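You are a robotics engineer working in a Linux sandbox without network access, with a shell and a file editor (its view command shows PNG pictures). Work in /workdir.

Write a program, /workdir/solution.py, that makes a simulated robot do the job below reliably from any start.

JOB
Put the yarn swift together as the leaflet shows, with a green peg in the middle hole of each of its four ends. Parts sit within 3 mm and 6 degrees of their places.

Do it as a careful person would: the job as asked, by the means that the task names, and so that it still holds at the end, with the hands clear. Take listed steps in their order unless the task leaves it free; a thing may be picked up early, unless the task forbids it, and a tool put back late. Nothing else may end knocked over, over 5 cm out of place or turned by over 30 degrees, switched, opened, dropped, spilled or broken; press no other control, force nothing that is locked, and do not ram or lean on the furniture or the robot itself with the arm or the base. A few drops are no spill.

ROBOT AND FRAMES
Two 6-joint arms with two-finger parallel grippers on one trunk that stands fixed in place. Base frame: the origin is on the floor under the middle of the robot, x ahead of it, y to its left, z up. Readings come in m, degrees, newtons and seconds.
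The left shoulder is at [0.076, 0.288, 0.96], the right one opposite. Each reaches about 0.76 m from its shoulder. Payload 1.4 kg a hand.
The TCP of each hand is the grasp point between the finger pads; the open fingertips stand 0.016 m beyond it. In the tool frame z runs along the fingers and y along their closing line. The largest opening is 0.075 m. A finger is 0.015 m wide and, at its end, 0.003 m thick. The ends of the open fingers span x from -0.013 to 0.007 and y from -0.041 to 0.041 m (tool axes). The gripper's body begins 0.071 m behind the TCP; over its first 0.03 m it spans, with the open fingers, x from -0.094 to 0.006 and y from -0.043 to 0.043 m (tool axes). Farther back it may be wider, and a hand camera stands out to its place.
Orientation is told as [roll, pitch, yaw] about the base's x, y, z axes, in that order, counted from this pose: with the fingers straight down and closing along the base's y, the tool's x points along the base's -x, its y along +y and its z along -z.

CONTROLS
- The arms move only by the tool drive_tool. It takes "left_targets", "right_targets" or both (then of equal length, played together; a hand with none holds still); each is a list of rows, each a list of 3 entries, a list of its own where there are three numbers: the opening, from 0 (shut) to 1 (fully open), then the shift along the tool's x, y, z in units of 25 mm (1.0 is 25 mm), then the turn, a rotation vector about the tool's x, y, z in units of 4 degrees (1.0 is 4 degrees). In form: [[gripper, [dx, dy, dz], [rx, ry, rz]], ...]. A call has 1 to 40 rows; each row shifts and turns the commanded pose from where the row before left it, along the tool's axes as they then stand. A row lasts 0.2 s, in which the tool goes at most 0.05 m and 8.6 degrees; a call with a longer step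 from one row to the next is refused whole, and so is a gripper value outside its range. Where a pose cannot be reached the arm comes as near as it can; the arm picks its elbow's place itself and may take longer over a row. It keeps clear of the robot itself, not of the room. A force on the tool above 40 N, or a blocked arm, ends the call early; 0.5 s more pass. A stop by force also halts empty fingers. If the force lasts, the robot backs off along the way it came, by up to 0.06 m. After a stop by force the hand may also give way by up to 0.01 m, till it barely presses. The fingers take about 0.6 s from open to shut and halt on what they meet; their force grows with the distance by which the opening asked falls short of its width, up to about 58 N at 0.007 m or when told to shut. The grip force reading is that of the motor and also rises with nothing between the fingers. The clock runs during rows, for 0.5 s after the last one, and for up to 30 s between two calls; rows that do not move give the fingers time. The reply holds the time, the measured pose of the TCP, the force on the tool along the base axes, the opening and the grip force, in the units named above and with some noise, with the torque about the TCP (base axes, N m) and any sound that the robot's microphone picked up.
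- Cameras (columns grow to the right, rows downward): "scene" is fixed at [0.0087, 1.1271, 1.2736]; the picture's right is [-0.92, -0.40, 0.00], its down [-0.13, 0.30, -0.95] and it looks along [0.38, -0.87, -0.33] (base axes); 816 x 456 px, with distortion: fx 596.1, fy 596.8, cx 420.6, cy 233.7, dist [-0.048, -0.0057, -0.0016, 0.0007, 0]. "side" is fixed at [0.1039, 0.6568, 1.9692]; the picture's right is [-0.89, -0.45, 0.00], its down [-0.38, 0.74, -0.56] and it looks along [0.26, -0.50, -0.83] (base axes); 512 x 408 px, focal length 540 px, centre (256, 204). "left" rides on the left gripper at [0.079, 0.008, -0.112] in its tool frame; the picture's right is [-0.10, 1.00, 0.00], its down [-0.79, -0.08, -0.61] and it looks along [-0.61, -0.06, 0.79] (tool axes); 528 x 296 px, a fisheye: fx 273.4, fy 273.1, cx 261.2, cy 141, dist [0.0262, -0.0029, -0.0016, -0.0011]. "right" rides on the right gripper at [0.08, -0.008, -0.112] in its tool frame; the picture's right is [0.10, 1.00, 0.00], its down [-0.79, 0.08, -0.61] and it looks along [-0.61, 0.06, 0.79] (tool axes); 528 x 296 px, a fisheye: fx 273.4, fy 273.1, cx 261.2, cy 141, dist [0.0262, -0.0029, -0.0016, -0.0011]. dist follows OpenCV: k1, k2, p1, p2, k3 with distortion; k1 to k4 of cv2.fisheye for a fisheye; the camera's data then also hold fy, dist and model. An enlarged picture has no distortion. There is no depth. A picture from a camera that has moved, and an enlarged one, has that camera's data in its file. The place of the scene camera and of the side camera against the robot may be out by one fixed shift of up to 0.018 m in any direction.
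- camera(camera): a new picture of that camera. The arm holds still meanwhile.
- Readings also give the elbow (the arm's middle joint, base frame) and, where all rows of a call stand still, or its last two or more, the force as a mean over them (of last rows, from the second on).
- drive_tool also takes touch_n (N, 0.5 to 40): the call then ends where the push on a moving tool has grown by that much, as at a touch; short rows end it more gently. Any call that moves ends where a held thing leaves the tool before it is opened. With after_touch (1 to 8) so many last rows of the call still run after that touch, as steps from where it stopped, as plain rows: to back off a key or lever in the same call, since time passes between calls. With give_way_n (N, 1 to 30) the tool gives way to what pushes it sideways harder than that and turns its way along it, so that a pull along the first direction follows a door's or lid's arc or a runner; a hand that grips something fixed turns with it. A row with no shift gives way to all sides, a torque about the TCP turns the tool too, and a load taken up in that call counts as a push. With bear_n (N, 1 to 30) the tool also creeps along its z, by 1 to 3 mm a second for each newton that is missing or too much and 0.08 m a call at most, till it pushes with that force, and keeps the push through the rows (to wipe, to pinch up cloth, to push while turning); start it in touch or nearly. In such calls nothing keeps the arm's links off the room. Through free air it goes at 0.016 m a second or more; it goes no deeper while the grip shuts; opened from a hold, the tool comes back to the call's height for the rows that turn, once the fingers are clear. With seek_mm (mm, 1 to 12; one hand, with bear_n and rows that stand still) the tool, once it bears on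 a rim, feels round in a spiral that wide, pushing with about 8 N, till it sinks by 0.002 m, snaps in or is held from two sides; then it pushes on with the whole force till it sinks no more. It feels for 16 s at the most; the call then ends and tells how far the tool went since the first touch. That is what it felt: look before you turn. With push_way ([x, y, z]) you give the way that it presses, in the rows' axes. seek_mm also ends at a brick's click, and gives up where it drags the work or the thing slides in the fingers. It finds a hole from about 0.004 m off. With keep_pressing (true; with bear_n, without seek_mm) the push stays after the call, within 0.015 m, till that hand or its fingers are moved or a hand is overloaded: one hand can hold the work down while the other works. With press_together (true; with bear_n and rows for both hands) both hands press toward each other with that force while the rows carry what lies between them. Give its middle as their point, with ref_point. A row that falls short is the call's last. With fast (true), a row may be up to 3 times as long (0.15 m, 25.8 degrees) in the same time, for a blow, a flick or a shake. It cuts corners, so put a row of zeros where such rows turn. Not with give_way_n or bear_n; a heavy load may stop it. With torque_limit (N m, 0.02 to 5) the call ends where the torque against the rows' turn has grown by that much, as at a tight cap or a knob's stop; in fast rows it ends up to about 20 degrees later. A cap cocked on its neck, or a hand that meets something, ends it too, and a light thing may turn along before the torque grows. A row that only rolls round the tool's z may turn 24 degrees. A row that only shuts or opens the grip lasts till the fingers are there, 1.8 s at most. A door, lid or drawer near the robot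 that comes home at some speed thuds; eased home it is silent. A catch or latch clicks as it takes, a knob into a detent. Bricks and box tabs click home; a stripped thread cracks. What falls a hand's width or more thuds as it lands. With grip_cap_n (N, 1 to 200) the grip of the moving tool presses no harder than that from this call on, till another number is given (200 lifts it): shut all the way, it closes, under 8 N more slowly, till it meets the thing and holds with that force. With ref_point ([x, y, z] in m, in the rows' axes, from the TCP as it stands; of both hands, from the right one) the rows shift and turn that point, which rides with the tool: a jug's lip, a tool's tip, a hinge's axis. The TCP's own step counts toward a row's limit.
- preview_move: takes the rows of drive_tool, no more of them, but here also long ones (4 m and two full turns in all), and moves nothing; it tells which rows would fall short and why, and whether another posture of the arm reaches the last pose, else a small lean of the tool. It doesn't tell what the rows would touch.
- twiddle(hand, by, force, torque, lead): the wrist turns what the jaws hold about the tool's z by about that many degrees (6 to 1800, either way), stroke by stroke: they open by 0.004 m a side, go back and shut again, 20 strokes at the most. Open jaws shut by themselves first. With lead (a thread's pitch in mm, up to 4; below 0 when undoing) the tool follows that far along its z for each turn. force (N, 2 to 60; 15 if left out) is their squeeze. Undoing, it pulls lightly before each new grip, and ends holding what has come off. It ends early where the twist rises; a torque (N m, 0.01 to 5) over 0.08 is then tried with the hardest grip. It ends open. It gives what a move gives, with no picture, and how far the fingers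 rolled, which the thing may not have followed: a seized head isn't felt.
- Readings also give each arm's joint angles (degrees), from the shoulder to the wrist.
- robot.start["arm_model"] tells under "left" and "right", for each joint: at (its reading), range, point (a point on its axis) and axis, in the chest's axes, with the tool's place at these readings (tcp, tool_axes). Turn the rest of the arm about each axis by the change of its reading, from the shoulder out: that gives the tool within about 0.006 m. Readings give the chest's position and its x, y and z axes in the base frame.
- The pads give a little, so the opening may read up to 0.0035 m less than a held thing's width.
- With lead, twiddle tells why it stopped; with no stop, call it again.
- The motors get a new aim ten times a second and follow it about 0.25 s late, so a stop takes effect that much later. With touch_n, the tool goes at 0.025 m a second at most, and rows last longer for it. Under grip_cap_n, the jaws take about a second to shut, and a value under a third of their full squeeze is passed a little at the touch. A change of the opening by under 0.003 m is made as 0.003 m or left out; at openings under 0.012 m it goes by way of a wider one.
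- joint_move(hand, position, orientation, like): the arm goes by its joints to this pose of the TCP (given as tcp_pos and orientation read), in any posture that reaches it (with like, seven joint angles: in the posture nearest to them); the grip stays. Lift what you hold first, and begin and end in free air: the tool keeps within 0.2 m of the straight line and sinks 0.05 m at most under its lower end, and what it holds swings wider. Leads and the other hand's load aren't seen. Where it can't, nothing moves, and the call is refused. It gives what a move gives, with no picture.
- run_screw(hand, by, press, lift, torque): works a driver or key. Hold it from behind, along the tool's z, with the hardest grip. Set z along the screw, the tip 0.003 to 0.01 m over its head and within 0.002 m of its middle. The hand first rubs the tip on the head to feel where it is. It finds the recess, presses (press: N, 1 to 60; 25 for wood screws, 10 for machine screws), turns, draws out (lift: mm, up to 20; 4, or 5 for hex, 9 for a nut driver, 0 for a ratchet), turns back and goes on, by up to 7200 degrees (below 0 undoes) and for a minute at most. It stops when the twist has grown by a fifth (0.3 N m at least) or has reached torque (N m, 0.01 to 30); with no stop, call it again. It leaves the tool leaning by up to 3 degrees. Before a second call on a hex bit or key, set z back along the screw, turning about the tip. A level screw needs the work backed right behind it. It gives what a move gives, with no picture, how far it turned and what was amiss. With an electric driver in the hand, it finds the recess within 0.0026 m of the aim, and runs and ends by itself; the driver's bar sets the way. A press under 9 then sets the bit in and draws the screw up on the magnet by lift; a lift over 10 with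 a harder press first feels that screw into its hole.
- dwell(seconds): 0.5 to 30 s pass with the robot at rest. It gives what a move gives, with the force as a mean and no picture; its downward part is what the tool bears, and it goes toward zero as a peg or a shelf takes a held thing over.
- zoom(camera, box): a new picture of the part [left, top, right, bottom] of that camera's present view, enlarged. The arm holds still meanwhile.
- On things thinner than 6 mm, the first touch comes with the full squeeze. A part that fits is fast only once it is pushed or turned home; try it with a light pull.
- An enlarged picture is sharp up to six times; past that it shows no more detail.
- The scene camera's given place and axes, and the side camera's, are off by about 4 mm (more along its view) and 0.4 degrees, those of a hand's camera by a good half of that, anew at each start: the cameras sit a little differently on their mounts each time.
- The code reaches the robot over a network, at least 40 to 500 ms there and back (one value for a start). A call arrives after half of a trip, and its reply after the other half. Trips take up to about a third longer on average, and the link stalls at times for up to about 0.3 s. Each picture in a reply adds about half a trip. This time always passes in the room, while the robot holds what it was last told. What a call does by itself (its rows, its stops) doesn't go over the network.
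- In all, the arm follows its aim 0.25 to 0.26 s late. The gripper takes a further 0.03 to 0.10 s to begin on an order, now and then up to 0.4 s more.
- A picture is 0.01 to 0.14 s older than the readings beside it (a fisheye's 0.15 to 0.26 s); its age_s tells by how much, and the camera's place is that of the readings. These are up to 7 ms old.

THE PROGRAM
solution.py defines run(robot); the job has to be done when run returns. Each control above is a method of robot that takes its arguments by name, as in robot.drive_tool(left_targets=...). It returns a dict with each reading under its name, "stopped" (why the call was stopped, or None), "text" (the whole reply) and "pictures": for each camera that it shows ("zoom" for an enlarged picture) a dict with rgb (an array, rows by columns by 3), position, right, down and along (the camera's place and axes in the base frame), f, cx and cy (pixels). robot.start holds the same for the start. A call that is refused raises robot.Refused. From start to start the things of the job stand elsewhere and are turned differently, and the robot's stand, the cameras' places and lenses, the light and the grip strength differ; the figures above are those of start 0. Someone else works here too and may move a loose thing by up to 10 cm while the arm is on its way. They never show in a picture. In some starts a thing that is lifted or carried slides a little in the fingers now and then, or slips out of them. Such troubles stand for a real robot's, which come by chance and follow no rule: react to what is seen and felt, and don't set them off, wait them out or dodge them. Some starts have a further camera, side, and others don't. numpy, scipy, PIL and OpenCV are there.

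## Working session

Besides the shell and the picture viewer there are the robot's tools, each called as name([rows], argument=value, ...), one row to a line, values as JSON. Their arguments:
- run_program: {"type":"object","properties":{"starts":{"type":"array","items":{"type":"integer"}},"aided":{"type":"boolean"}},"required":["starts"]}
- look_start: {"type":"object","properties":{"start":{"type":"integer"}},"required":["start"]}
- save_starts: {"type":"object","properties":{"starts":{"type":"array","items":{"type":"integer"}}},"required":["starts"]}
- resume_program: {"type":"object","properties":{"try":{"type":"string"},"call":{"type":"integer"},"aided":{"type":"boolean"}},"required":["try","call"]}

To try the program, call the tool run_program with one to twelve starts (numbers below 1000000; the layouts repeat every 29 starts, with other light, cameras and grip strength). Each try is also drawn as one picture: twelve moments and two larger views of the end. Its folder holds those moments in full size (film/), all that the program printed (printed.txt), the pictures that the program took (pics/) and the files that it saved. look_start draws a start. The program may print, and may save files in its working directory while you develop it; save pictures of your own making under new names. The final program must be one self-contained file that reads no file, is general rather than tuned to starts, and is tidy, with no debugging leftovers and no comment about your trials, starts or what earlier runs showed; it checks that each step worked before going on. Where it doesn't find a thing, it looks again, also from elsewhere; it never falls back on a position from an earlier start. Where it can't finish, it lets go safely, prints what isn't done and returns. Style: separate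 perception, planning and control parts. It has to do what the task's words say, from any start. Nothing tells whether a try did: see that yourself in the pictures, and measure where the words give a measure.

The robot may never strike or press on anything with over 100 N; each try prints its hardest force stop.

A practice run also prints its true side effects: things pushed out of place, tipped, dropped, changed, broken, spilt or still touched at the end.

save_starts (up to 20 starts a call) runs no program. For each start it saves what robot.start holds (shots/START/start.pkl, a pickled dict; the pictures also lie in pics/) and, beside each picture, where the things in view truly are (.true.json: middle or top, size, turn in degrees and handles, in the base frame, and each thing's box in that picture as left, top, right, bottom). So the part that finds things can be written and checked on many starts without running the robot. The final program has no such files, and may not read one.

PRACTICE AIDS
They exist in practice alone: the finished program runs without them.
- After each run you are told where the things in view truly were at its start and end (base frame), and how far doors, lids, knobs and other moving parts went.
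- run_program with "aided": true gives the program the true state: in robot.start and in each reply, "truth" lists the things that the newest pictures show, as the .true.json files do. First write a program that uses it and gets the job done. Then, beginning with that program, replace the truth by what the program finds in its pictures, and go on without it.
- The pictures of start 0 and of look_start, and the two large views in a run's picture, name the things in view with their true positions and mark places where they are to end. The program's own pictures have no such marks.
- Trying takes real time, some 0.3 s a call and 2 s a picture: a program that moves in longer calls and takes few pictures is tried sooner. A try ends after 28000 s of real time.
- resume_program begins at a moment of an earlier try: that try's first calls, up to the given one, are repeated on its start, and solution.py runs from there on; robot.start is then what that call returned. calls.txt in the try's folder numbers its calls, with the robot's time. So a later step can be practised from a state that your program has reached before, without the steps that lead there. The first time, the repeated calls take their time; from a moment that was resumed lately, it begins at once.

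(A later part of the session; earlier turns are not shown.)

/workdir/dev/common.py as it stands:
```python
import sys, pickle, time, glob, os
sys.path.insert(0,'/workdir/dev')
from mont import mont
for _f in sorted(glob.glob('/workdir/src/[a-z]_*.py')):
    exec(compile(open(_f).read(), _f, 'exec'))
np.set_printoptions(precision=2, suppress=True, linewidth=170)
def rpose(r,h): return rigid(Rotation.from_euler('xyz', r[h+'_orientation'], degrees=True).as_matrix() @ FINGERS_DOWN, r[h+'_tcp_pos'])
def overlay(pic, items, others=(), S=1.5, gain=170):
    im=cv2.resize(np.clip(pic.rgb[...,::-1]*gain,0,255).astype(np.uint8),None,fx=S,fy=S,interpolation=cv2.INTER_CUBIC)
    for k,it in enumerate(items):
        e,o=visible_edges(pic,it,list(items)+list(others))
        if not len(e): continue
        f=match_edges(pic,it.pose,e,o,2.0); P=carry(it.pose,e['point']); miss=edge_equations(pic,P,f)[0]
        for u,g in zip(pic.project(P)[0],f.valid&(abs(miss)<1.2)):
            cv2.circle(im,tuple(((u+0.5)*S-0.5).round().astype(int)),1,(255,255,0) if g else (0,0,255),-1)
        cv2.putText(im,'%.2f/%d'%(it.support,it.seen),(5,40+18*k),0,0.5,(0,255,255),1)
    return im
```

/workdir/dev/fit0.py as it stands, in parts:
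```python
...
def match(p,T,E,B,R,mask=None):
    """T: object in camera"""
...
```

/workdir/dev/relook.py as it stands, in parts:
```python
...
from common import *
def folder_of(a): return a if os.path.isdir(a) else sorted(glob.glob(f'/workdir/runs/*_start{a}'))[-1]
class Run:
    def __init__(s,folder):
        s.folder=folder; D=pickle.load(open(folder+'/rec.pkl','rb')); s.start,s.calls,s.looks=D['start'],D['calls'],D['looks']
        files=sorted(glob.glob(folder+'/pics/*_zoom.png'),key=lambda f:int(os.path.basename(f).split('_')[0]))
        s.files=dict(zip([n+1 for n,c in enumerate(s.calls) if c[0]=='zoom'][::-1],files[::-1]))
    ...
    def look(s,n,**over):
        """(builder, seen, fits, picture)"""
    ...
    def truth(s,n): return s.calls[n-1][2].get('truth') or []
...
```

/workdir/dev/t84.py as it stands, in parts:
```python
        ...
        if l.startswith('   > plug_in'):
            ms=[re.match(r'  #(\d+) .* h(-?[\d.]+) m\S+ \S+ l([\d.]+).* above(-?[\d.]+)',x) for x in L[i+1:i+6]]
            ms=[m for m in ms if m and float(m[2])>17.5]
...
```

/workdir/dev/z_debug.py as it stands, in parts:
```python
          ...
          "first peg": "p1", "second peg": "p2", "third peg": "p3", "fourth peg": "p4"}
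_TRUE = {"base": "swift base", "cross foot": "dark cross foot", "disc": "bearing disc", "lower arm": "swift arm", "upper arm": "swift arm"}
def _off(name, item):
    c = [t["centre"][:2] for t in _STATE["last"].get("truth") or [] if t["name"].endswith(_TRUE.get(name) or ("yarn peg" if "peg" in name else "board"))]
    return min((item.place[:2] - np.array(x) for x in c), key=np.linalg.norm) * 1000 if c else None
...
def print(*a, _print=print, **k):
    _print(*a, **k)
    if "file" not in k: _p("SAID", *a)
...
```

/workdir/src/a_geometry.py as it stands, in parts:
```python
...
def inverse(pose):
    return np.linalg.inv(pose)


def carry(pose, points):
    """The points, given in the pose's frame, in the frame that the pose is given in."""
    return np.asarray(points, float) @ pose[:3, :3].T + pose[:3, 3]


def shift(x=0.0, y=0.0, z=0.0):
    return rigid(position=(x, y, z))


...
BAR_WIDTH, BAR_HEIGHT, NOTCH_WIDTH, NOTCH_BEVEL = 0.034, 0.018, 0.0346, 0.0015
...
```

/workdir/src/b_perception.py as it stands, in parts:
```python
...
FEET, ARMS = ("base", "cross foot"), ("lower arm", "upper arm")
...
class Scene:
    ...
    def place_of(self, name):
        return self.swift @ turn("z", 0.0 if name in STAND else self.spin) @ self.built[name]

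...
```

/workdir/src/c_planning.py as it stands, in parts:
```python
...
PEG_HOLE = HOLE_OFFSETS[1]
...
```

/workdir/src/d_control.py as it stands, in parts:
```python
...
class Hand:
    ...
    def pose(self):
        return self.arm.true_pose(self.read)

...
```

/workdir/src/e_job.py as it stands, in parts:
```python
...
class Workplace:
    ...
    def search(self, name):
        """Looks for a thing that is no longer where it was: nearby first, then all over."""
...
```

```bash
cd /workdir/dev && awk '/STEP third peg/{p=1} p' ../runs/071_start48/trace.txt | sed -n 22,62p | cut -c1-200; python3 rat.py 48 178 205 | cut -c1-220
```

```text
  #174 r p395 up99 W[2 0] h14.2 m[-0.2 -0.1] l0.2 t0.0 above14.8 dt[9.00 0.41]
     nudge err[-0.4 0.1 0.4] lag[0.1 1.1 1.7] F[-2 -1 0] w14.6
  #176 r p399 up99 W[2 0] h12.1 m[0.1 -0.1] l0.3 t0.0 above12.5 dt[9.00 0.36]
     nudge err[-0.0 0.8 -0.4] lag[0.5 1.5 1.2] F[0 -0 -0] w14.6
  #178 r p398 up99 W[2 1] h8.8 m[0.2 -0.1] l0.2 t0.0 above9.3 dt[9.00 0.39]
     nudge err[0.1 0.0 0.5] lag[0.0 1.1 1.3] F[-0 0 0] w14.6
  #180 r p399 up99 W[2 1] h6.9 m[0.3 -0.0] l0.1 t0.0 above7.3 dt[9.00 0.36]
     nudge err[-0.6 0.7 -0.3] lag[-0.2 1.4 0.4] F[0 0 -0] w14.6
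  #182 r p398 up99 W[1 1] h3.7 m[-0.0 -0.2] l0.4 t0.0 above4.0 dt[9.00 0.32]
     nudge err[0.2 -0.0 -1.8] lag[0.3 1.2 0.5] F[2 2 1] w14.6
  #184 r p398 ft99 up99 W[2 -0] h-0.1 m[0.2 0.0] l0.2 t0.0 above-0.4 dt[9.00 -0.03]
   > let_go
     jaw 40 -> 39.6
  #187 r p395 ft71 up99 W[3 3] h1.6 m[-0.5 0.4] l4.2 t0.0 spin-2.7
STEP second peg #187 seat [0.494 -0.081 0.788] yaw -9 errors [-0.4 -0.3 0.3 0.7 2.5 -1.8][3 -3 2] [0.4 -0.1 0.5 2.8 -1.8 -0.5][16 1 -1]
TAKE second peg #187 t=311.9 right tilt 20 x0 spins 0 30 cost 1 at [0.452 -0.311 0.764]
     jaw 40 -> 39.6
  #190 r p198 p296 W[2 -1] grasp[-0.8 0.9 102.0][-0.0 -0.3 0.1] spin-2.7
     nudge err[0.6 -0.8 0.7] lag[0.8 -0.7 1.9] F[-1 0 1] w39.6
  #192 r p197 p296 W[2 -1] grasp[0.8 -1.8 62.9][-0.1 0.0 0.1] spin-2.7
     nudge err[-1.2 0.6 0.8] lag[0.1 0.4 1.2] F[0 -1 1] w39.6
  #194 r p195 p295 W[2 -0] grasp[-1.0 0.1 0.8][0.0 0.4 -0.2] spin-2.7
     jaw 0 -> 14.6
  #197 r p199 p296 W[2 -1] h10.3 m[-38.2 -231.4] l0.3 t0.0 above10.3 dt[9.00 9.00] spin-2.7
   > steady left tilt 28 spin 240
TAKE third peg #197 t=328.8 left tilt 28 x0 spins 240 240 cost 1 at [0.406 0.040 0.788]
     jaw 40 -> 40.5
  #200 l p399 W[0 2] spin-2.7
     nudge err[-0.1 0.5 -1.2] lag[0.7 -0.7 -0.6] F[-1 -0 0] w40.5
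  #202 l p399 W[1 3] spin-2.7
     nudge err[1.5 -1.7 1.3] lag[0.8 -1.8 1.5] F[0 -1 0] w40.5
  #204 l p397 W[1 3] spin-2.7
     nudge err[-1.8 1.0 -0.5] lag[-0.7 -0.6 0.7] F[2 -1 0] w40.5
  #206 l p397 W[1 2] spin-2.7
     jaw 0 -> 14.9
  #208 l ba61 p375 ft76 W[2 2] h-0.3 m[38.9 21.1] l0.6 t0.0 above-0.3 dt[9.00 9.00] spin-2.7
     nudge err[-3.0 -0.0 -0.5] lag[-1.6 0.0 0.9] F[1 2 -0] w14.6
  #211 r p299 W[2 0] h42.0 m[-3.4 0.8] l0.5 t0.0 above42.0 dt[9.00 9.00] spin-2.7
  #212 r p299 W[2 0] h42.1 m[-3.3 0.8] l0.5 t0.0 above42.1 dt[9.00 9.00] spin-2.7
SAID Trying again: the swift is not where it was.
   > recover
178 z        b387,-61 a0/0/0 a0/-90/0 p9/-48/0   h8.8 m[0.2 -0.1] l0.2 t0.0 above9.3 dt[9.00 0.39]
179 d  304.3 b387,-61 a0/0/0 a0/-90/0 p7/-48/0
180 z        b387,-61 a0/0/0 a0/-90/0 p7/-48/0   h6.9 m[0.3 -0.0] l0.1 t0.0 above7.3 dt[9.00 0.36]
181 d  305.9 b387,-61 a0/0/0 a0/-90/0 p4/-48/1
182 z        b387,-61 a0/0/0 a0/-90/0 p4/-48/1   h3.7 m[-0.0 -0.2] l0.4 t0.0 above4.0 dt[9.00 0.32]
183 d  307.4 b387,-61 a0/0/0 a0/-90/1 p-1/-48/0
184 z        b387,-61 a0/0/0 a0/-90/1 p-1/-48/0   h-0.1 m[0.2 0.0] l0.2 t0.0 above-0.4 dt[9.00 -0.03]
185 d  309.5 b386,-60 a0/9/0 a0/-81/1 p-2/-45/0
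186 d  311.9 b387,-66 a0/-10/0 a0/-99/1 p1/-66/4
187 z        b387,-67 a0/-9/0 a1/-99/1 p-1/-43/2 let_go jaw 40 ->  h1.6 m[-0.5 0.4] l4.2 t0.0 spin-2.7
188 d  314.9 b394,-56 a0/-30/0 a4/-120/4 p2/-63/6
189 d  319.2 b389,-70 a0/-30/0 a0/-119/0 p0/-41/0
190 z        b389,-70 a0/-30/0 a0/-119/0 p0/-41/0 STEP second peg TAKE second peg jaw 40 -> 
191 d  321.9 b389,-70 a0/-30/0 a0/-119/0 p0/-41/0
192 z        b389,-70 a0/-30/0 a0/-119/0 p0/-41/0  
193 d  324.9 b389,-70 a0/-30/0 a0/-119/0 p0/-41/0
194 z        b389,-70 a0/-30/0 a0/-119/0 p0/-41/0  
195 d  326.8 b389,-70 a0/-30/0 a0/-119/0 p0/-41/0
196 d  328.8 b389,-70 a0/-30/0 a0/-119/0 p0/-41/0
197 z        b389,-70 a0/-30/0 a0/-119/0 p0/-41/0 jaw 0 ->  h10.3 m[-38.2 -231.4] l0.3 t0.0 above10.3 dt[9.00 9.00] spi
198 d  331.2 b389,-70 a0/-30/0 a0/-119/0 p0/-41/0
199 d  335.5 b389,-70 a0/-30/0 a0/-119/0 p0/-41/0
200 z        b389,-70 a0/-30/0 a0/-119/0 p0/-41/0 steady left TAKE third peg jaw 40 -> 
201 d  339.0 b389,-70 a0/-30/0 a0/-119/0 p0/-41/0
202 z        b389,-70 a0/-30/0 a0/-119/0 p0/-41/0  
203 d  342.6 b389,-70 a0/-30/0 a0/-119/0 p0/-41/0
204 z        b389,-70 a0/-30/0 a0/-119/0 p0/-41/0  
205 d  344.6 b389,-70 a0/-30/0 a0/-119/0 p0/-41/0
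```

```bash
cd /workdir/dev && awk '/STEP fourth peg/{p=1} p' ../runs/071_start54/trace.txt | sed -n 14,84p | cut -c1-200; python3 rat.py 54 384 410 | cut -c1-220
```

```text
  #343 l ba86 p199 p297 p399 ft99 lo98 up99 W[4 0] spin1.5
     nudge err[0.6 -0.8 -0.6] lag[2.8 -3.6 2.6] F[-0 0 0] w39.8
  #345 l ba88 p199 p299 p393 ft99 lo99 up97 W[4 1]
     nudge err[1.4 -2.9 2.8] lag[2.7 -4.1 3.9] F[-1 0 2] w39.8
  #347 l ba74 p295 p385 ft99 lo99 up99 W[3 1]
     nudge err[-0.7 -0.8 -0.8] lag[1.9 -2.8 1.4] F[1 -0 -0] w39.8
  #349 l ba94 p295 p385 ft99 lo99 up99 W[4 2]
     nudge err[0.1 -1.1 0.4] lag[3.1 -3.3 2.6] F[-2 0 -0] w39.8
  #351 l ba70 p296 p383 ft99 lo99 up99 W[4 1]
     nudge err[2.1 -2.3 1.4] lag[3.8 -3.3 2.8] F[3 -1 0] w39.8
  #353 l ba56 p298 p382 ft99 lo99 up99 W[3 1]
     nudge err[-0.3 -1.2 0.2] lag[2.3 -2.3 2.1] F[1 0 -1] w39.8
  #355 l ba76 p297 p383 ft99 lo99 up99 W[3 1]
     nudge err[0.0 -0.3 0.2] lag[3.2 -2.3 2.4] F[-1 0 -1] w39.8
  #357 l ba76 p297 p388 ft99 lo99 up99 W[3 1]
     jaw 0 -> 14.6
  #359 l p199 p292 p385 ft96 lo98 up99 W[2 1] h2.1 m[0.0 -0.1] l3.7 t0.0 above2.0 hand[0.4 -0.2 1.7][-0.6 -3.6 -0.2] dt[-0.08 0.06] spin1.4
     nudge err[-0.3 0.1 0.5] lag[-0.3 0.5 2.8] F[0 0 1] w14.6
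  #362 r ba93 p197 p499 ft77 lo99 up93 W[3 0] h41.8 m[-0.5 0.2] l0.5 t0.0 above41.4 dt[0.01 0.05] spin1.7
   > plug_in
  #363 r ba92 p199 p498 ft93 lo99 up93 W[4 1] h41.8 m[-0.6 0.3] l0.2 t0.0 above41.4 dt[-0.00 0.22] spin1.4
     nudge err[-0.9 -0.5 0.6] lag[-0.2 0.8 2.4] F[3 1 -1] w14.6
  #365 r ba84 p199 p490 ft99 lo99 up98 W[3 1] h24.2 m[-0.8 -0.7] l0.2 t0.0 above23.7 dt[0.01 0.06] spin1.7
     nudge err[-0.4 0.9 -0.5] lag[0.9 1.8 1.9] F[-5 -2 0] w14.6
  #367 r ba89 p199 p488 ft99 lo99 up92 W[3 1] h19.0 m[-0.3 0.1] l0.6 t0.0 above18.4 dt[-0.02 -0.07] spin1.9
     nudge err[0.7 0.0 -0.2] lag[1.4 1.4 2.4] F[1 0 0] w14.6
  #369 r ba91 p199 p489 ft99 lo99 up91 W[4 -1] h16.5 m[1.1 0.8] l0.2 t0.0 above15.8 dt[-0.13 0.22] spin1.7
     nudge err[0.4 -0.0 0.3] lag[0.6 1.6 2.8] F[1 0 -0] w14.6
  #371 r ba87 p196 p494 ft97 lo97 up93 W[5 -1] h15.7 m[0.3 0.1] l0.4 t0.0 above15.0 dt[-0.10 -0.03] spin1.9
     nudge err[-0.3 0.0 0.6] lag[0.1 1.5 1.9] F[-2 -1 0] w14.6
  #373 r ba74 p199 p495 ft97 lo97 up93 W[4 -0] h15.6 m[0.3 0.2] l0.4 t0.0 above14.9 dt[-0.04 0.20] spin1.8
     nudge err[-0.3 0.2 0.2] lag[0.6 0.9 1.2] F[0 -0 0] w14.6
  #375 r ba94 p199 p495 ft97 lo97 up90 W[4 -1] h14.9 m[0.3 0.2] l0.3 t0.0 above14.2 dt[-0.03 -0.14] spin1.9
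     nudge err[-0.6 0.3 0.3] lag[0.8 0.9 1.0] F[0 -0 1] w14.6
  #377 r ba98 p199 p498 ft97 lo97 up91 W[5 -1] h12.1 m[0.0 -0.0] l0.3 t0.0 above11.6 dt[0.03 0.01] spin1.8
     nudge err[0.3 0.1 -0.1] lag[1.2 1.2 0.8] F[0 0 0] w14.6
  #379 r ba95 p499 ft99 lo97 up97 W[5 -1] h9.1 m[0.2 -0.1] l0.3 t0.0 above8.8 dt[0.08 0.05] spin1.9
     nudge err[-0.4 0.7 0.6] lag[0.9 1.3 1.0] F[-0 -1 -0] w14.6
  #381 r ba81 p499 ft99 lo99 up98 W[4 -0] h6.7 m[0.1 -0.3] l0.5 t0.0 above6.6 dt[0.23 0.15] spin1.9
     nudge err[0.0 -0.1 1.2] lag[1.1 0.8 0.1] F[0 -0 -0] w14.6
  #383 r ba91 p499 ft97 lo99 up99 W[5 -1] h5.1 m[0.2 -0.2] l0.3 t0.0 above5.2 dt[0.21 0.10] spin1.9
     nudge err[-0.1 0.1 -2.4] lag[0.6 0.8 -2.0] F[0 0 0] w14.6
  #385 r ba86 p494 ft99 lo99 up99 W[4 -1] h-0.1 m[0.3 -0.2] l0.3 t0.0 above0.0 dt[0.23 0.09] spin2.0
   > let_go
     jaw 40 -> 39.5
   > ease_off
  #388 l p199 p295 p389 ft99 lo99 up99 W[4 0] h2.2 m[-0.1 0.0] l3.6 t0.0 above2.1 hand[0.2 -0.4 1.8][-0.5 -3.6 -0.2] dt[-0.02 0.11] spin1.5
     nudge err[1.0 -1.0 1.6] lag[3.9 -3.2 2.8] F[-1 1 0] w14.6
  #390 l p199 p292 p388 ft99 lo99 up99 W[4 1] h2.3 m[-0.2 -0.0] l3.5 t0.0 above1.9 hand[0.2 -0.4 1.8][-0.6 -3.6 -0.2] dt[0.09 0.12] spin1.5
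     nudge err[0.7 -0.8 0.1] lag[3.7 -3.6 1.8] F[1 -1 1] w14.6
  #392 l p199 p285 p387 ft99 lo99 up99 W[4 0] h2.6 m[-0.5 0.1] l2.5 t0.0 above0.2 hand[0.0 -0.4 1.9][-0.5 -3.7 -0.2] dt[1.04 -0.01] spin1.6
     nudge err[0.9 -1.2 2.3] lag[3.6 -4.1 2.3] F[-0 0 2] w14.6
  #394 l p199 p295 p385 ft99 lo99 up99 W[4 0] h2.6 m[-0.5 0.2] l2.5 t0.0 above0.3 hand[0.0 -0.4 2.0][-0.5 -3.7 -0.2] dt[-0.04 0.03] spin1.6
     nudge err[0.8 -1.5 2.4] lag[3.4 -4.3 0.7] F[-0 0 2] w14.6
  #396 l p199 p291 p387 ft95 lo98 up99 W[4 1] h2.6 m[-0.5 0.2] l2.6 t0.0 above0.4 hand[0.0 -0.4 2.0][-0.4 -3.8 -0.2] dt[-0.09 0.06] spin1.5
     nudge err[0.7 -1.8 2.0] lag[3.4 -4.1 -0.9] F[-2 1 4] w14.6
  #398 l p199 p299 p387 ft93 lo99 up99 W[4 1] h2.6 m[-0.5 0.2] l2.6 t0.0 above0.4 hand[-0.0 -0.4 2.0][-0.5 -3.9 -0.2] dt[0.03 0.00] spin1.2
     nudge err[1.0 -1.1 2.0] lag[3.0 -4.0 -2.3] F[0 2 2] w14.6
  #400 l p199 p295 p384 ft93 lo96 up99 W[4 1] h2.7 m[-0.5 0.2] l2.7 t0.0 above0.4 hand[-0.0 -0.4 2.1][-0.4 -3.9 -0.2] dt[0.03 0.01]
   > let_go
     jaw 40 -> 39.5
   !! 403 heard: thud, thud
  #404 r p294 W[4 0]
  #407 r p288 W[0 -4]
  #408 r ba89 p281 ft67 lo96 up97 W[5 0] spin-24.6 SWIFT[0.452 0.004]y-84
  #410 r ba94 p294 ft95 lo99 up98 W[5 -1] spin-24.6
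  #412 r ba91 p299 ft83 lo97 up92 W[5 -0] spin-24.7
   > lose fourth peg [417.4 -95.3 788.0]
   > search fourth peg
  #414 r ba92 ft84 lo94 up94 W[4 -1] spin-24.4
      
384 d  627.1 b454,8 a0/-84/0 a0/6/0 p0/-89/0 p0/-53/0 p0/-12/0 p0/-12/0
385 z        b454,8 a0/-84/0 a0/6/0 p0/-89/0 p0/-53/0 p0/-12/0 p0/-12/0   h-0.1 m[0.3 -0.2] l0.3 t0.0 above0.0 dt[0.23 0.09] spin2.0
386 d  629.6 b454,8 a0/-84/0 a0/6/0 p0/-89/0 p0/-53/0 p0/-12/0 p0/-12/0
387 d  632.2 b454,8 a0/-84/0 a0/6/0 p0/-89/0 p0/-53/0 p0/-12/0 p0/-12/0
388 z        b454,8 a0/-84/0 a0/6/0 p0/-89/0 p0/-53/0 p0/-12/0 p0/-12/0 let_go jaw 40 -> ease_off  h2.2 m[-0.1 0.0] l3.6 t0.0 above2.1 hand[0.2 -0.4 1.8][-0.5
389 d  634.4 b454,8 a0/-84/0 a0/6/0 p0/-89/0 p0/-53/0 p0/-12/0 p0/-12/0
390 z        b454,8 a0/-84/0 a0/6/0 p0/-89/0 p0/-53/0 p0/-12/0 p0/-12/0   h2.3 m[-0.2 -0.0] l3.5 t0.0 above1.9 hand[0.2 -0.4 1.8][-0.
391 d  636.5 b454,8 a0/-84/1 a0/6/1 p0/-89/1 p3/-53/1 p0/-12/1 p-2/-12/0
392 z        b454,8 a0/-84/1 a0/6/1 p0/-89/1 p3/-53/1 p0/-12/1 p-2/-12/0   h2.6 m[-0.5 0.1] l2.5 t0.0 above0.2 hand[0.0 -0.4 1.9][-0.5
393 d  638.7 b454,8 a0/-84/1 a0/6/1 p0/-89/1 p3/-53/1 p0/-12/1 p-2/-12/0
394 z        b454,8 a0/-84/1 a0/6/1 p0/-89/1 p3/-53/1 p0/-12/1 p-2/-12/0   h2.6 m[-0.5 0.2] l2.5 t0.0 above0.3 hand[0.0 -0.4 2.0][-0.5
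395 d  640.7 b454,8 a1/-84/2 a0/6/1 p0/-89/1 p3/-53/2 p0/-12/1 p-2/-12/0
396 z        b454,8 a1/-84/2 a0/6/1 p0/-89/1 p3/-53/2 p0/-12/1 p-2/-12/0   h2.6 m[-0.5 0.2] l2.6 t0.0 above0.4 hand[0.0 -0.4 2.0][-0.4
397 d  642.6 b454,8 a1/-85/2 a0/5/1 p0/-89/1 p3/-54/2 p0/-12/1 p-2/-12/0
398 z        b454,8 a1/-85/2 a0/5/1 p0/-89/1 p3/-54/2 p0/-13/1 p-2/-12/0   h2.6 m[-0.5 0.2] l2.6 t0.0 above0.4 hand[-0.0 -0.4 2.0][-0.
399 d  644.7 b454,8 a1/-85/2 a0/5/2 p0/-89/2 p4/-54/2 p0/-13/2 p-2/-12/0
400 z        b454,8 a1/-85/2 a0/5/2 p0/-89/2 p4/-54/2 p0/-13/2 p-2/-12/0   h2.7 m[-0.5 0.2] l2.7 t0.0 above0.4 hand[-0.0 -0.4 2.1][-0.
401 d  647.2 b455,9 a0/-78/1 a2/12/6 p14/-89/4 p2/-41/2 p-8/-66/6 p0/-24/3
402 d  649.8 b448,6 a1/-99/2 a2/-9/4 p9/-156/3 p4/-89/3 p-6/-112/7
403 d  654.6 b447,4 a0/-109/0 a0/-20/0 p0/-97/0
404 z        b447,4 a0/-109/0 a0/-20/0 p0/-97/0 let_go jaw 40 -> 
405 d  659.6 b447,4 a0/-109/0 a0/-20/0 p0/-97/0
406 d  662.7 b447,4 a0/-109/0 a0/-20/0 p0/-97/0
407 z        b447,4 a0/-109/0 a0/-20/0 p0/-97/0  
408 z        b447,4 a0/-109/0 a0/-20/0 p0/-97/0  
409 d  675.8 b447,4 a0/-109/0 a0/-20/0 p0/-97/0
410 z        b447,4 a0/-109/0 a0/-20/0 p0/-97/0  
```

```bash
cd /workdir/dev && grep -n "dt\[" -B12 -A3 z_debug.py | head -60; timeout 300 python3 relook.py s54 343 357 359 388 392 394 2>&1 | cut -c1-200
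```

```text
343 ['base', 'cross foot', 'first peg', 'lower arm', 'second peg', 'third peg', 'upper arm'] 4 0.60/107 1.00/125 0.00/6 0.98/311 1.00/421 0.97/220 1.00/166 1.00/218 | 0.85/73 1.00/125 0.00/6 0.98/311 
357 ['base', 'cross foot', 'lower arm', 'second peg', 'third peg', 'upper arm'] 2 0.76/76 0.97/227 0.88/204 1.00/126 1.00/207 1.00/285 0.00/0 | 0.76/76 0.97/227 0.88/204 1.00/126 1.00/207 1.00/285
359 ['cross foot', 'first peg', 'lower arm', 'second peg', 'third peg', 'upper arm'] 6 0.79/101 | 0.81/101 | 0.83/100 | 0.91/100 | 0.00/58 1.00/85 0.92/100 0.84/220 0.96/130 0.99/169 0.99/311 1.00/9 |
388 ['cross foot', 'first peg', 'lower arm', 'second peg', 'third peg', 'upper arm'] 3 0.95/101 | 0.00/18 1.00/83 0.95/101 0.88/220 1.00/129 0.99/168 0.99/310 1.00/9 | 1.00/83 0.95/101 0.89/220 1.00/1
392 ['cross foot', 'first peg', 'lower arm', 'second peg', 'third peg', 'upper arm'] 5 0.86/101 | 0.86/101 | 0.92/101 | 0.00/57 0.99/81 0.85/101 0.87/221 1.00/129 0.99/166 0.99/307 1.00/9 | 0.99/81 0.
394 ['cross foot', 'first peg', 'lower arm', 'second peg', 'third peg', 'upper arm'] 3 0.96/101 | 0.00/31 1.00/80 0.95/101 0.85/221 1.00/129 1.00/167 0.99/307 1.00/9 | 1.00/80 0.95/101 0.85/221 1.00/1
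```

View /workdir/dev/m1.png

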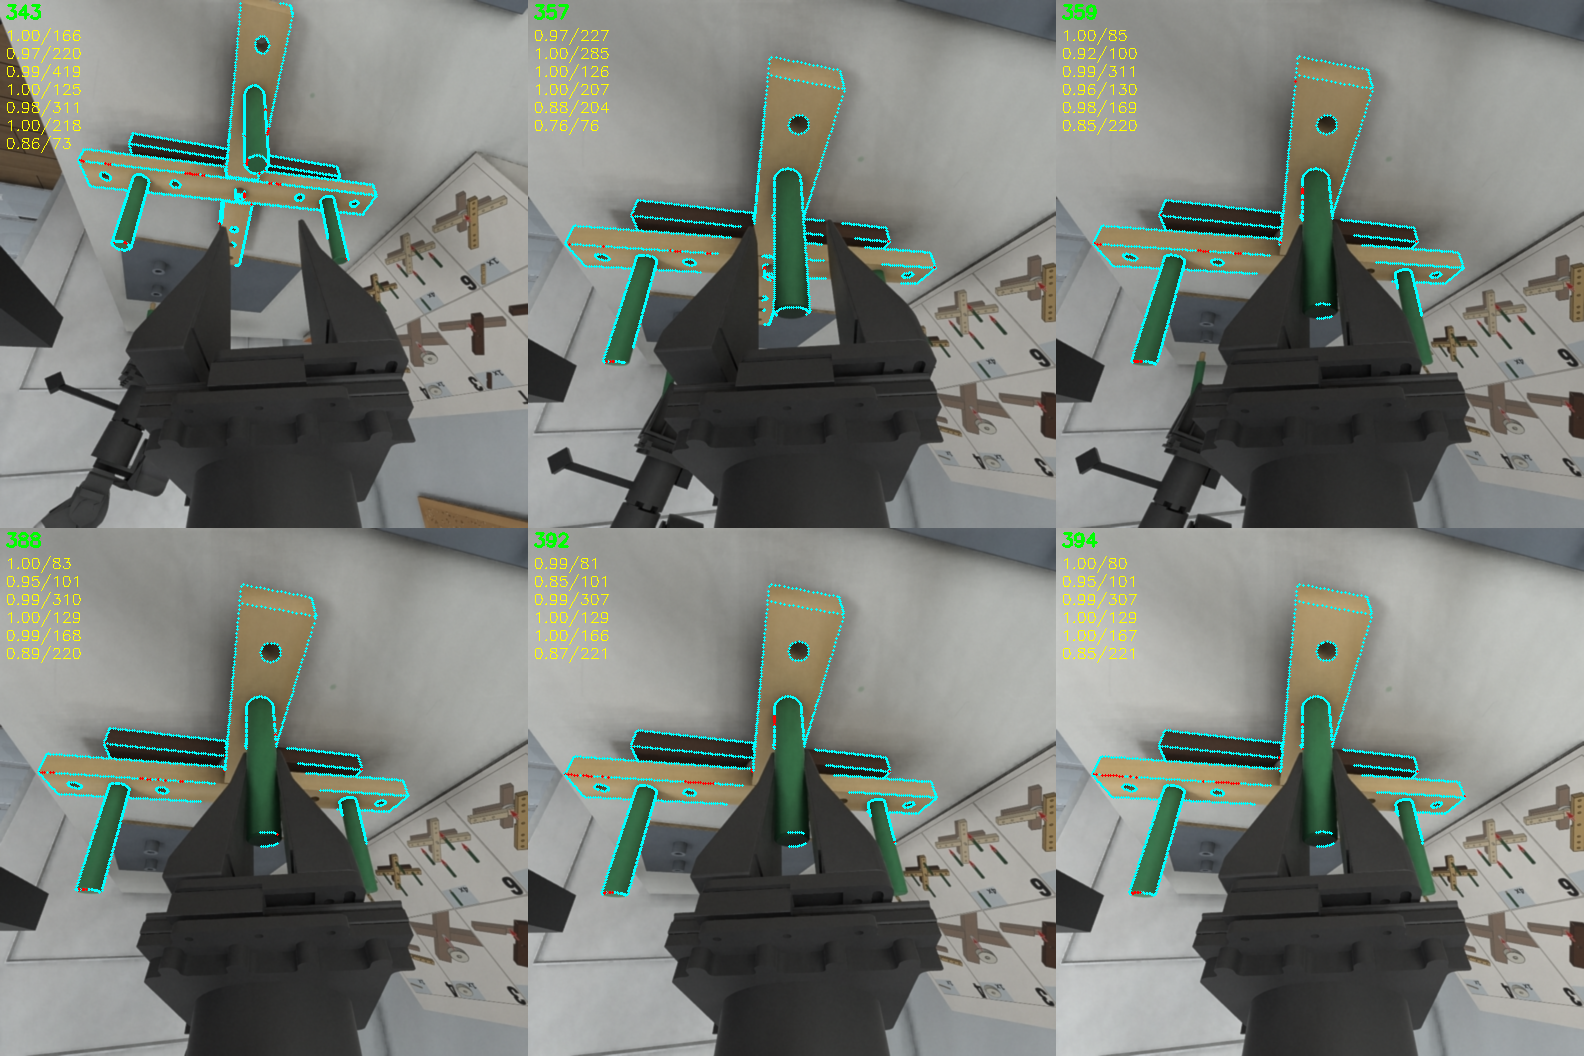

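```bash
cd /workdir/dev && grep -n "dt" -B14 -A3 z_debug.py | sed -n 1,50p | cut -c1-220; awk '/STEP first peg #392/{p=1} p' ../runs/071_start48/trace.txt | sed -n 1,60p | grep -v nudge | cut -c1-170; grep -n "#39[0-2] " ../runs/071_start48/trace.txt | cut -c1-170;  python3 rat.py 48 386 412 | grep " d " | cut -c1-120
```

```text
49-    m = Misfit.of(self.scene.things[step.name], self.seat(step))
50-    return f"h{1000 * m.height:.1f} m{_f(1000 * (turn('z', 180 - yaw_of(self.hand.pose))[:2, :2] @ m.miss))} l{m.lean:.1f} t{m.twist:.1f}"
51-def _looked(self, seen, *a, **k):
52-    th, step = self.scene.things, _STATE.get("step")
53-    if self.load and step and self.load.name != step.name: step = _STATE.get("steps", {}).get(self.load.name, step)
54-    s = " ".join(f"{_SHORT.get(n, n)}{min(99, th[n].support * 100):.0f}" for n in th if n in seen)
55-    offs = [o for o in (_off(n, th[n]) for n in seen) if o is not None]
56-    if offs: s += " W" + _f(np.median(offs, axis=0), 0)
57-    if step and step.name in seen and self.scene.swift is not None:
58-        if self.load or k.get("unsure"): s += " " + _mis(self, step)
59-        if self.load and step.name in PEGS: s += f" above{1000 * Misfit.of(th[step.name], self.level_seat(step)).height:.1f}"
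60-        if self.load and apart(self.load.pose, inverse(self.load.plan.grip.tool))[1] > 2.5: s += " hand" + _d(inverse(self.load.plan.grip.tool), self.load.pose)
61-        if not self.load and not k.get("unsure") and "plan" in _STATE: s += " grasp" + _d(th[step.name].pose, self.hand.pose @ inverse(_STATE["plan"].grip.tool))
62-    if self.load and getattr(self.load, "slopes", None) and self.load.name in PEGS:
63:        s += " dt" + _f([np.degrees((v - self.load.slopes[n]) @ th[n].pose[:3, 0]) if n in seen else 9 for n, v in self.scene.slopes().items()], 2)
64-    if "lower arm" in self.scene.built and abs(self.scene.spin) > 1: s += f" spin{self.scene.spin:.1f}"
65-    if k.get("swift_lost"): s += " SWIFT" + _f(self.scene.swift[:2, 3], 3) + f"y{yaw_of(self.scene.swift):.0f}"
66-    if k.get("missing"):
STEP first peg #392 seat [0.300 -0.019 0.788] yaw -29 errors [-0.4 -0.2 0.3 0.6 2.5 -1.8][3 -4 2] [0.5 -0.4 0.8 2.8 -1.8 -0.5][17 2 -2]
TAKE first peg #392 t=626.6 left tilt 20 x0 spins 330 330 cost 0 at [0.299 -0.019 0.789]
     jaw 40 -> 40.0
  #396 l ba95 p199 p299 p399 p499 ft68 lo96 up99 W[1 0] grasp[2.1 2.2 102.4][1.5 1.0 0.3] spin-27.5
  #398 l ba94 p199 p299 p397 p497 ft84 lo99 up97 W[2 1] grasp[-1.0 -0.8 64.0][-0.0 0.3 -0.1] spin-27.5
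  #400 l ba94 p197 p399 p491 ft94 lo99 up99 W[1 1] grasp[0.2 -0.4 0.4][-0.1 -0.0 -0.1] spin-27.5
     jaw 0 -> 14.8
  #402 l ba99 p197 p298 ft68 lo98 up81 W[3 1] h1.1 m[-0.5 0.2] l0.2 t0.0 above0.4 dt[0.42 -1.64] spin-26.4
   > plug_in
  #403 l ba87 p196 ft99 lo97 W[1 1] h0.9 m[-0.3 0.3] l1.5 t0.0 above0.8 dt[0.10 9.00] spin-29.9
  #405 l ba92 p198 p299 ft98 lo93 up58 W[1 -1] h3.3 m[-0.4 -0.3] l1.7 t0.0 above0.2 dt[1.73 2.81] spin-28.4
   !! 406 heard: thud
  #407 l p192 p258 lo99 W[0 -1] h1.8 m[-0.4 0.1] l0.8 t0.0 above2.5 dt[-0.46 9.00] spin-23.9
  #409 l ba95 p190 ft99 lo98 up81 W[-0 5] h3.4 m[-0.6 0.0] l1.9 t0.0 above3.1 dt[0.06 1.81] spin-22.5
  #411 l p184 p299 lo97 up74 W[1 -1] h1.3 m[-0.5 0.3] l1.3 t0.0 above1.1 dt[0.01 -1.89] spin-17.2
  #413 l ba91 p191 ft99 lo96 up93 W[1 2] h4.7 m[-0.3 0.1] l1.1 t0.0 above3.7 dt[0.45 1.95] spin-14.5
  #415 l ba91 p196 p263 ft99 lo95 up96 W[-1 2] h5.8 m[-0.4 -0.1] l1.5 t0.0 above3.1 dt[1.42 -1.63] spin-10.7
    press 4
  #417 l ba91 p191 p299 ft99 lo98 up93 W[0 2] h1.1 m[-0.3 -0.2] l0.9 t0.0 above1.0 dt[-0.07 0.18] spin-11.3
  #419 l ba98 p190 p299 ft99 lo96 up95 W[-0 1] h0.4 m[-0.5 -0.2] l0.5 t0.0 above0.3 dt[0.03 0.20] spin-8.0
  #421 l p193 p299 ft99 lo93 up86 W[-1 1] h0.3 m[-0.3 -0.2] l0.3 t0.0 above0.3 dt[-0.03 0.08] spin-4.4
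  #423 l p193 p299 ft99 lo96 up86 W[-0 0] h0.2 m[-0.2 -0.3] l0.3 t0.0 above0.3 dt[-0.09 0.07]
   > let_go
     jaw 40 -> 39.8
  #426 l ba63 p199 p297 ft99 lo99 up97 W[0 0] h1.1 m[-0.6 -0.3] l0.4 t0.0
  #429 l ba93 p199 p299 ft99 lo98 up98 W[2 0] h0.1 m[-0.2 -0.3] l0.2 t0.0
  #431 l ba91 p199 p297 ft99 lo99 up99 W[1 0] h0.4 m[-0.3 -0.1] l0.4 t0.0
  #433 l ba99 p199 p299 lo99 up99 W[2 1] h0.3 m[0.3 -0.3] l1.0 t0.0
   > lose third peg [394.4 15.6 788.0]
   > lose fourth peg [391.5 -194.4 788.0]
STEP third peg #433 seat [0.395 0.016 0.788] yaw 89 errors [-0.3 -0.3 0.3 0.7 2.5 -2.0][3 -4 2] [0.4 -0.5 0.8 2.8 -1.8 -0.5][17 2 -2]
   > search third peg
  #435 l ba89 p199 ft92 lo99 up99 W[1 1]
      
  #437 l ba94 p199 ft99 lo94 up98 p397 W[2 0]
      p3[0.306 -0.165 0.750]y-170l87.4
TAKE third peg #437 t=706.8 left tilt 58 x-15 spins 10 210 cost 10 at [0.306 -0.165 0.750]
     jaw 36 -> 35.8
   !! 439 left hand out of reach, approached as far as the arm can: row 33 (row 33: the arm would meet the robot's body; short by 0.007 m and 4.0 degrees)
   !! 441 left hand out of reach, approached as far as the arm can: row 2 (row 2: the arm would meet the robot's body; short by 0.006 m and 4.0 degrees)
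  #442 l p172 ft98 lo99 up99 p371 W[2 -0] grasp[-97.9 -38.3 10.1][-21.9 -0.8 14.0]
   !! 443 left hand out of reach, approached as far as the arm can: row 3 (row 3: the arm would meet the robot's body; short by 0.006 m and 2.0 degrees)
  #444 l p191 ft96 lo99 up99 p371 W[1 -0] grasp[-96.9 -38.1 9.3][-21.9 -1.1 14.0]
   !! 445 left hand out of reach, approached as far as the arm can: row 3 (row 3: the arm would meet the robot's body; short by 0.006 m and 2.0 degrees)
  #446 l p192 ft96 lo99 up99 p380 W[1 -0] grasp[-97.4 -38.2 8.1][-21.7 -2.0 13.8]
   !! 447 left hand out of reach, approached as far as the arm can: row 3 (row 3: the arm would meet the robot's body; short by 0.006 m and 2.0 degrees)
385:  #392 r ba88 p199 p299 p397 p499 ft88 lo98 up97 W[2 0] h0.8 m[-0.2 -0.1] l1.0 t0.0 spin-27.3
386:STEP first peg #392 seat [0.300 -0.019 0.788] yaw -29 errors [-0.4 -0.2 0.3 0.6 2.5 -1.8][3 -4 2] [0.5 -0.4 0.8 2.8 -1.8 -0.5][17 2 -2]
387:TAKE first peg #392 t=626.6 left tilt 20 x0 spins 330 330 cost 0 at [0.299 -0.019 0.789]
386 d  610.7 b389,-71 a0/-30/0 a0/-119/0 p0/-45/0 p0/-91/0 p0/-40/1 p0/-31/0
387 d  612.7 b389,-71 a0/-30/0 a0/-119/0 p0/-45/0 p0/-91/0 p0/-40/0 p0/-31/0
388 d  618.8 b389,-71 a0/-30/0 a0/-119/0 p0/-45/0 p0/-91/0 p0/-40/0 p0/-31/0
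390 d  623.0 b389,-71 a0/-30/0 a0/-119/0 p0/-45/0 p0/-91/0 p0/-40/0 p0/-31/0
391 d  626.6 b389,-71 a0/-30/0 a0/-119/0 p0/-45/0 p0/-91/0 p0/-40/0 p0/-31/0
393 d  631.1 b389,-71 a0/-30/0 a0/-119/0 p0/-45/0 p0/-91/0 p0/-40/0 p0/-31/0
394 d  632.5 b389,-71 a0/-30/0 a0/-119/0 p0/-45/0 p0/-91/0 p0/-40/0 p0/-31/0
395 d  637.2 b389,-71 a0/-30/0 a0/-119/0 p0/-45/0 p0/-91/0 p0/-40/0 p0/-31/0
397 d  640.1 b389,-71 a0/-30/0 a0/-119/0 p0/-45/0 p0/-91/0 p0/-40/0 p0/-31/0
399 d  643.5 b389,-71 a0/-30/0 a0/-119/0 p0/-45/0 p0/-91/0 p0/-40/0 p0/-31/0
401 d  645.8 b390,-69 a0/-27/1 a1/-117/3 p0/-39/3 p5/-84/1 p4/-38/5 p1/-26/0
404 d  649.5 b390,-70 a0/-24/0 a1/-114/4 p6/-13/1 p1/-13/2 p-1/-58/4 p1/-17/1
406 d  652.0 b390,-68 a0/-19/1 a1/-110/3 p6/-36/3 p10/-76/9 p-4/-8/5 p3/-17/1
408 d  654.4 b389,-81 a1/-20/3 a2/-110/5 p-6/-9/7 p-3/-81/4 p10/-54/5 p8/-12/4
410 d  657.0 b390,-77 a0/-14/0 a1/-104/3 p1/-3/5 p1/-71/0 p3/-26/5 p2/-9/1
412 d  659.8 b388,-87 a0/-16/1 a0/-106/1 p-1/40/3 p1/-95/2 p-66/115/99 p3/-5/1
```

```bash
cd /workdir/dev && cat > t107.py <<'E'
"""caches the looks of ease_off, of the helper's first look after the grip, and of unsteadied plug_ins"""
from relook import *
import re
out=[]
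for f in sorted(sum([glob.glob('/workdir/runs/'+p+'_start*') for p in sys.argv[1].split(',')],[])):
    if not os.path.exists(f+'/rec.pkl'): continue
    R=Run(f); mode=None; helper=False; k=0
    for line in open(f+'/trace.txt'):
        if 'RIG' in line or 'SAID The yarn' in line: break
        if line.startswith('STEP'): helper=False; mode=None
        if '> steady' in line: helper=True; mode='pre'
        elif 'jaw 0' in line and mode=='pre': mode='grip'; k+=1
        elif '> ease_off' in line: mode='ease'
        elif '> plug_in' in line: mode=None if helper else 'lone'; k+=not helper
        elif '> let_go' in line or '> recover' in line: mode=None
        m=re.match(r'\s+#(\d+) [lr] ',line)
        if not m or mode not in('grip','ease','lone'): continue
        n=int(m[1]); kind=mode
        if mode=='grip': mode=None
        try:
            if kind=='lone' and float(re.search(r' h(-?[\d.]+)',line)[1])>26: continue
            b,seen,fits,q=R.look(n)
        except Exception as e: continue
        if not b.load: continue
        sc=b.scene; name=b.load.name; it=sc.things[name]
        host=min(ARMS,key=lambda a:abs(carry(inverse(sc.things[a].pose),it.place)[1]))
        way=np.sign(carry(inverse(sc.things[host].pose),it.place)[0]); pl=shift(way*PEG_HOLE,0,BAR_HEIGHT/2)
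        T=R.truth(n) or []; tp=min([t for t in T if 'yarn peg' in t['name']],key=lambda t:np.linalg.norm(np.subtract(t['centre'],it.place)[:2]),default=None)
        hub=[t for t in T if t['name'].endswith('base')]; opp=None
        if tp and hub:
            o=2*np.array(hub[0]['centre'])-tp['centre']; opp=next((t['centre'][2] for t in T if 'yarn peg' in t['name'] and np.linalg.norm((o-t['centre'])[:2])<0.01),None)
        out.append(dict(run=f[-12:],n=n,k=k,kind=kind,peg=it.pose,seat=sc.things[host].pose@pl,level=sc.place_of(host)@pl,eye=b.hand.eye,host=host,seen=seen,hub=sc.swift[:3,3],
            slopes=sc.slopes(),rest=b.load.slopes,doubt={a:sc.things[a].doubt for a in ARMS},true=tp,opp=opp,strain=b.hand.strain,hand=b.hand.pose,read=b.hand.read,tarms=[t['tilt'] for t in T if t['name'].endswith('swift arm')]))
pickle.dump(out,open('ease_%s.pkl'%sys.argv[1].replace(',','_'),'wb')); print(len(out))
E
(OMP_NUM_THREADS=1 timeout 560 python3 t107.py 071,060 > a.out 2>&1 &); OMP_NUM_THREADS=1 timeout 560 python3 t107.py 067,065; sleep 20; cat a.out
```

```text
364
416
```

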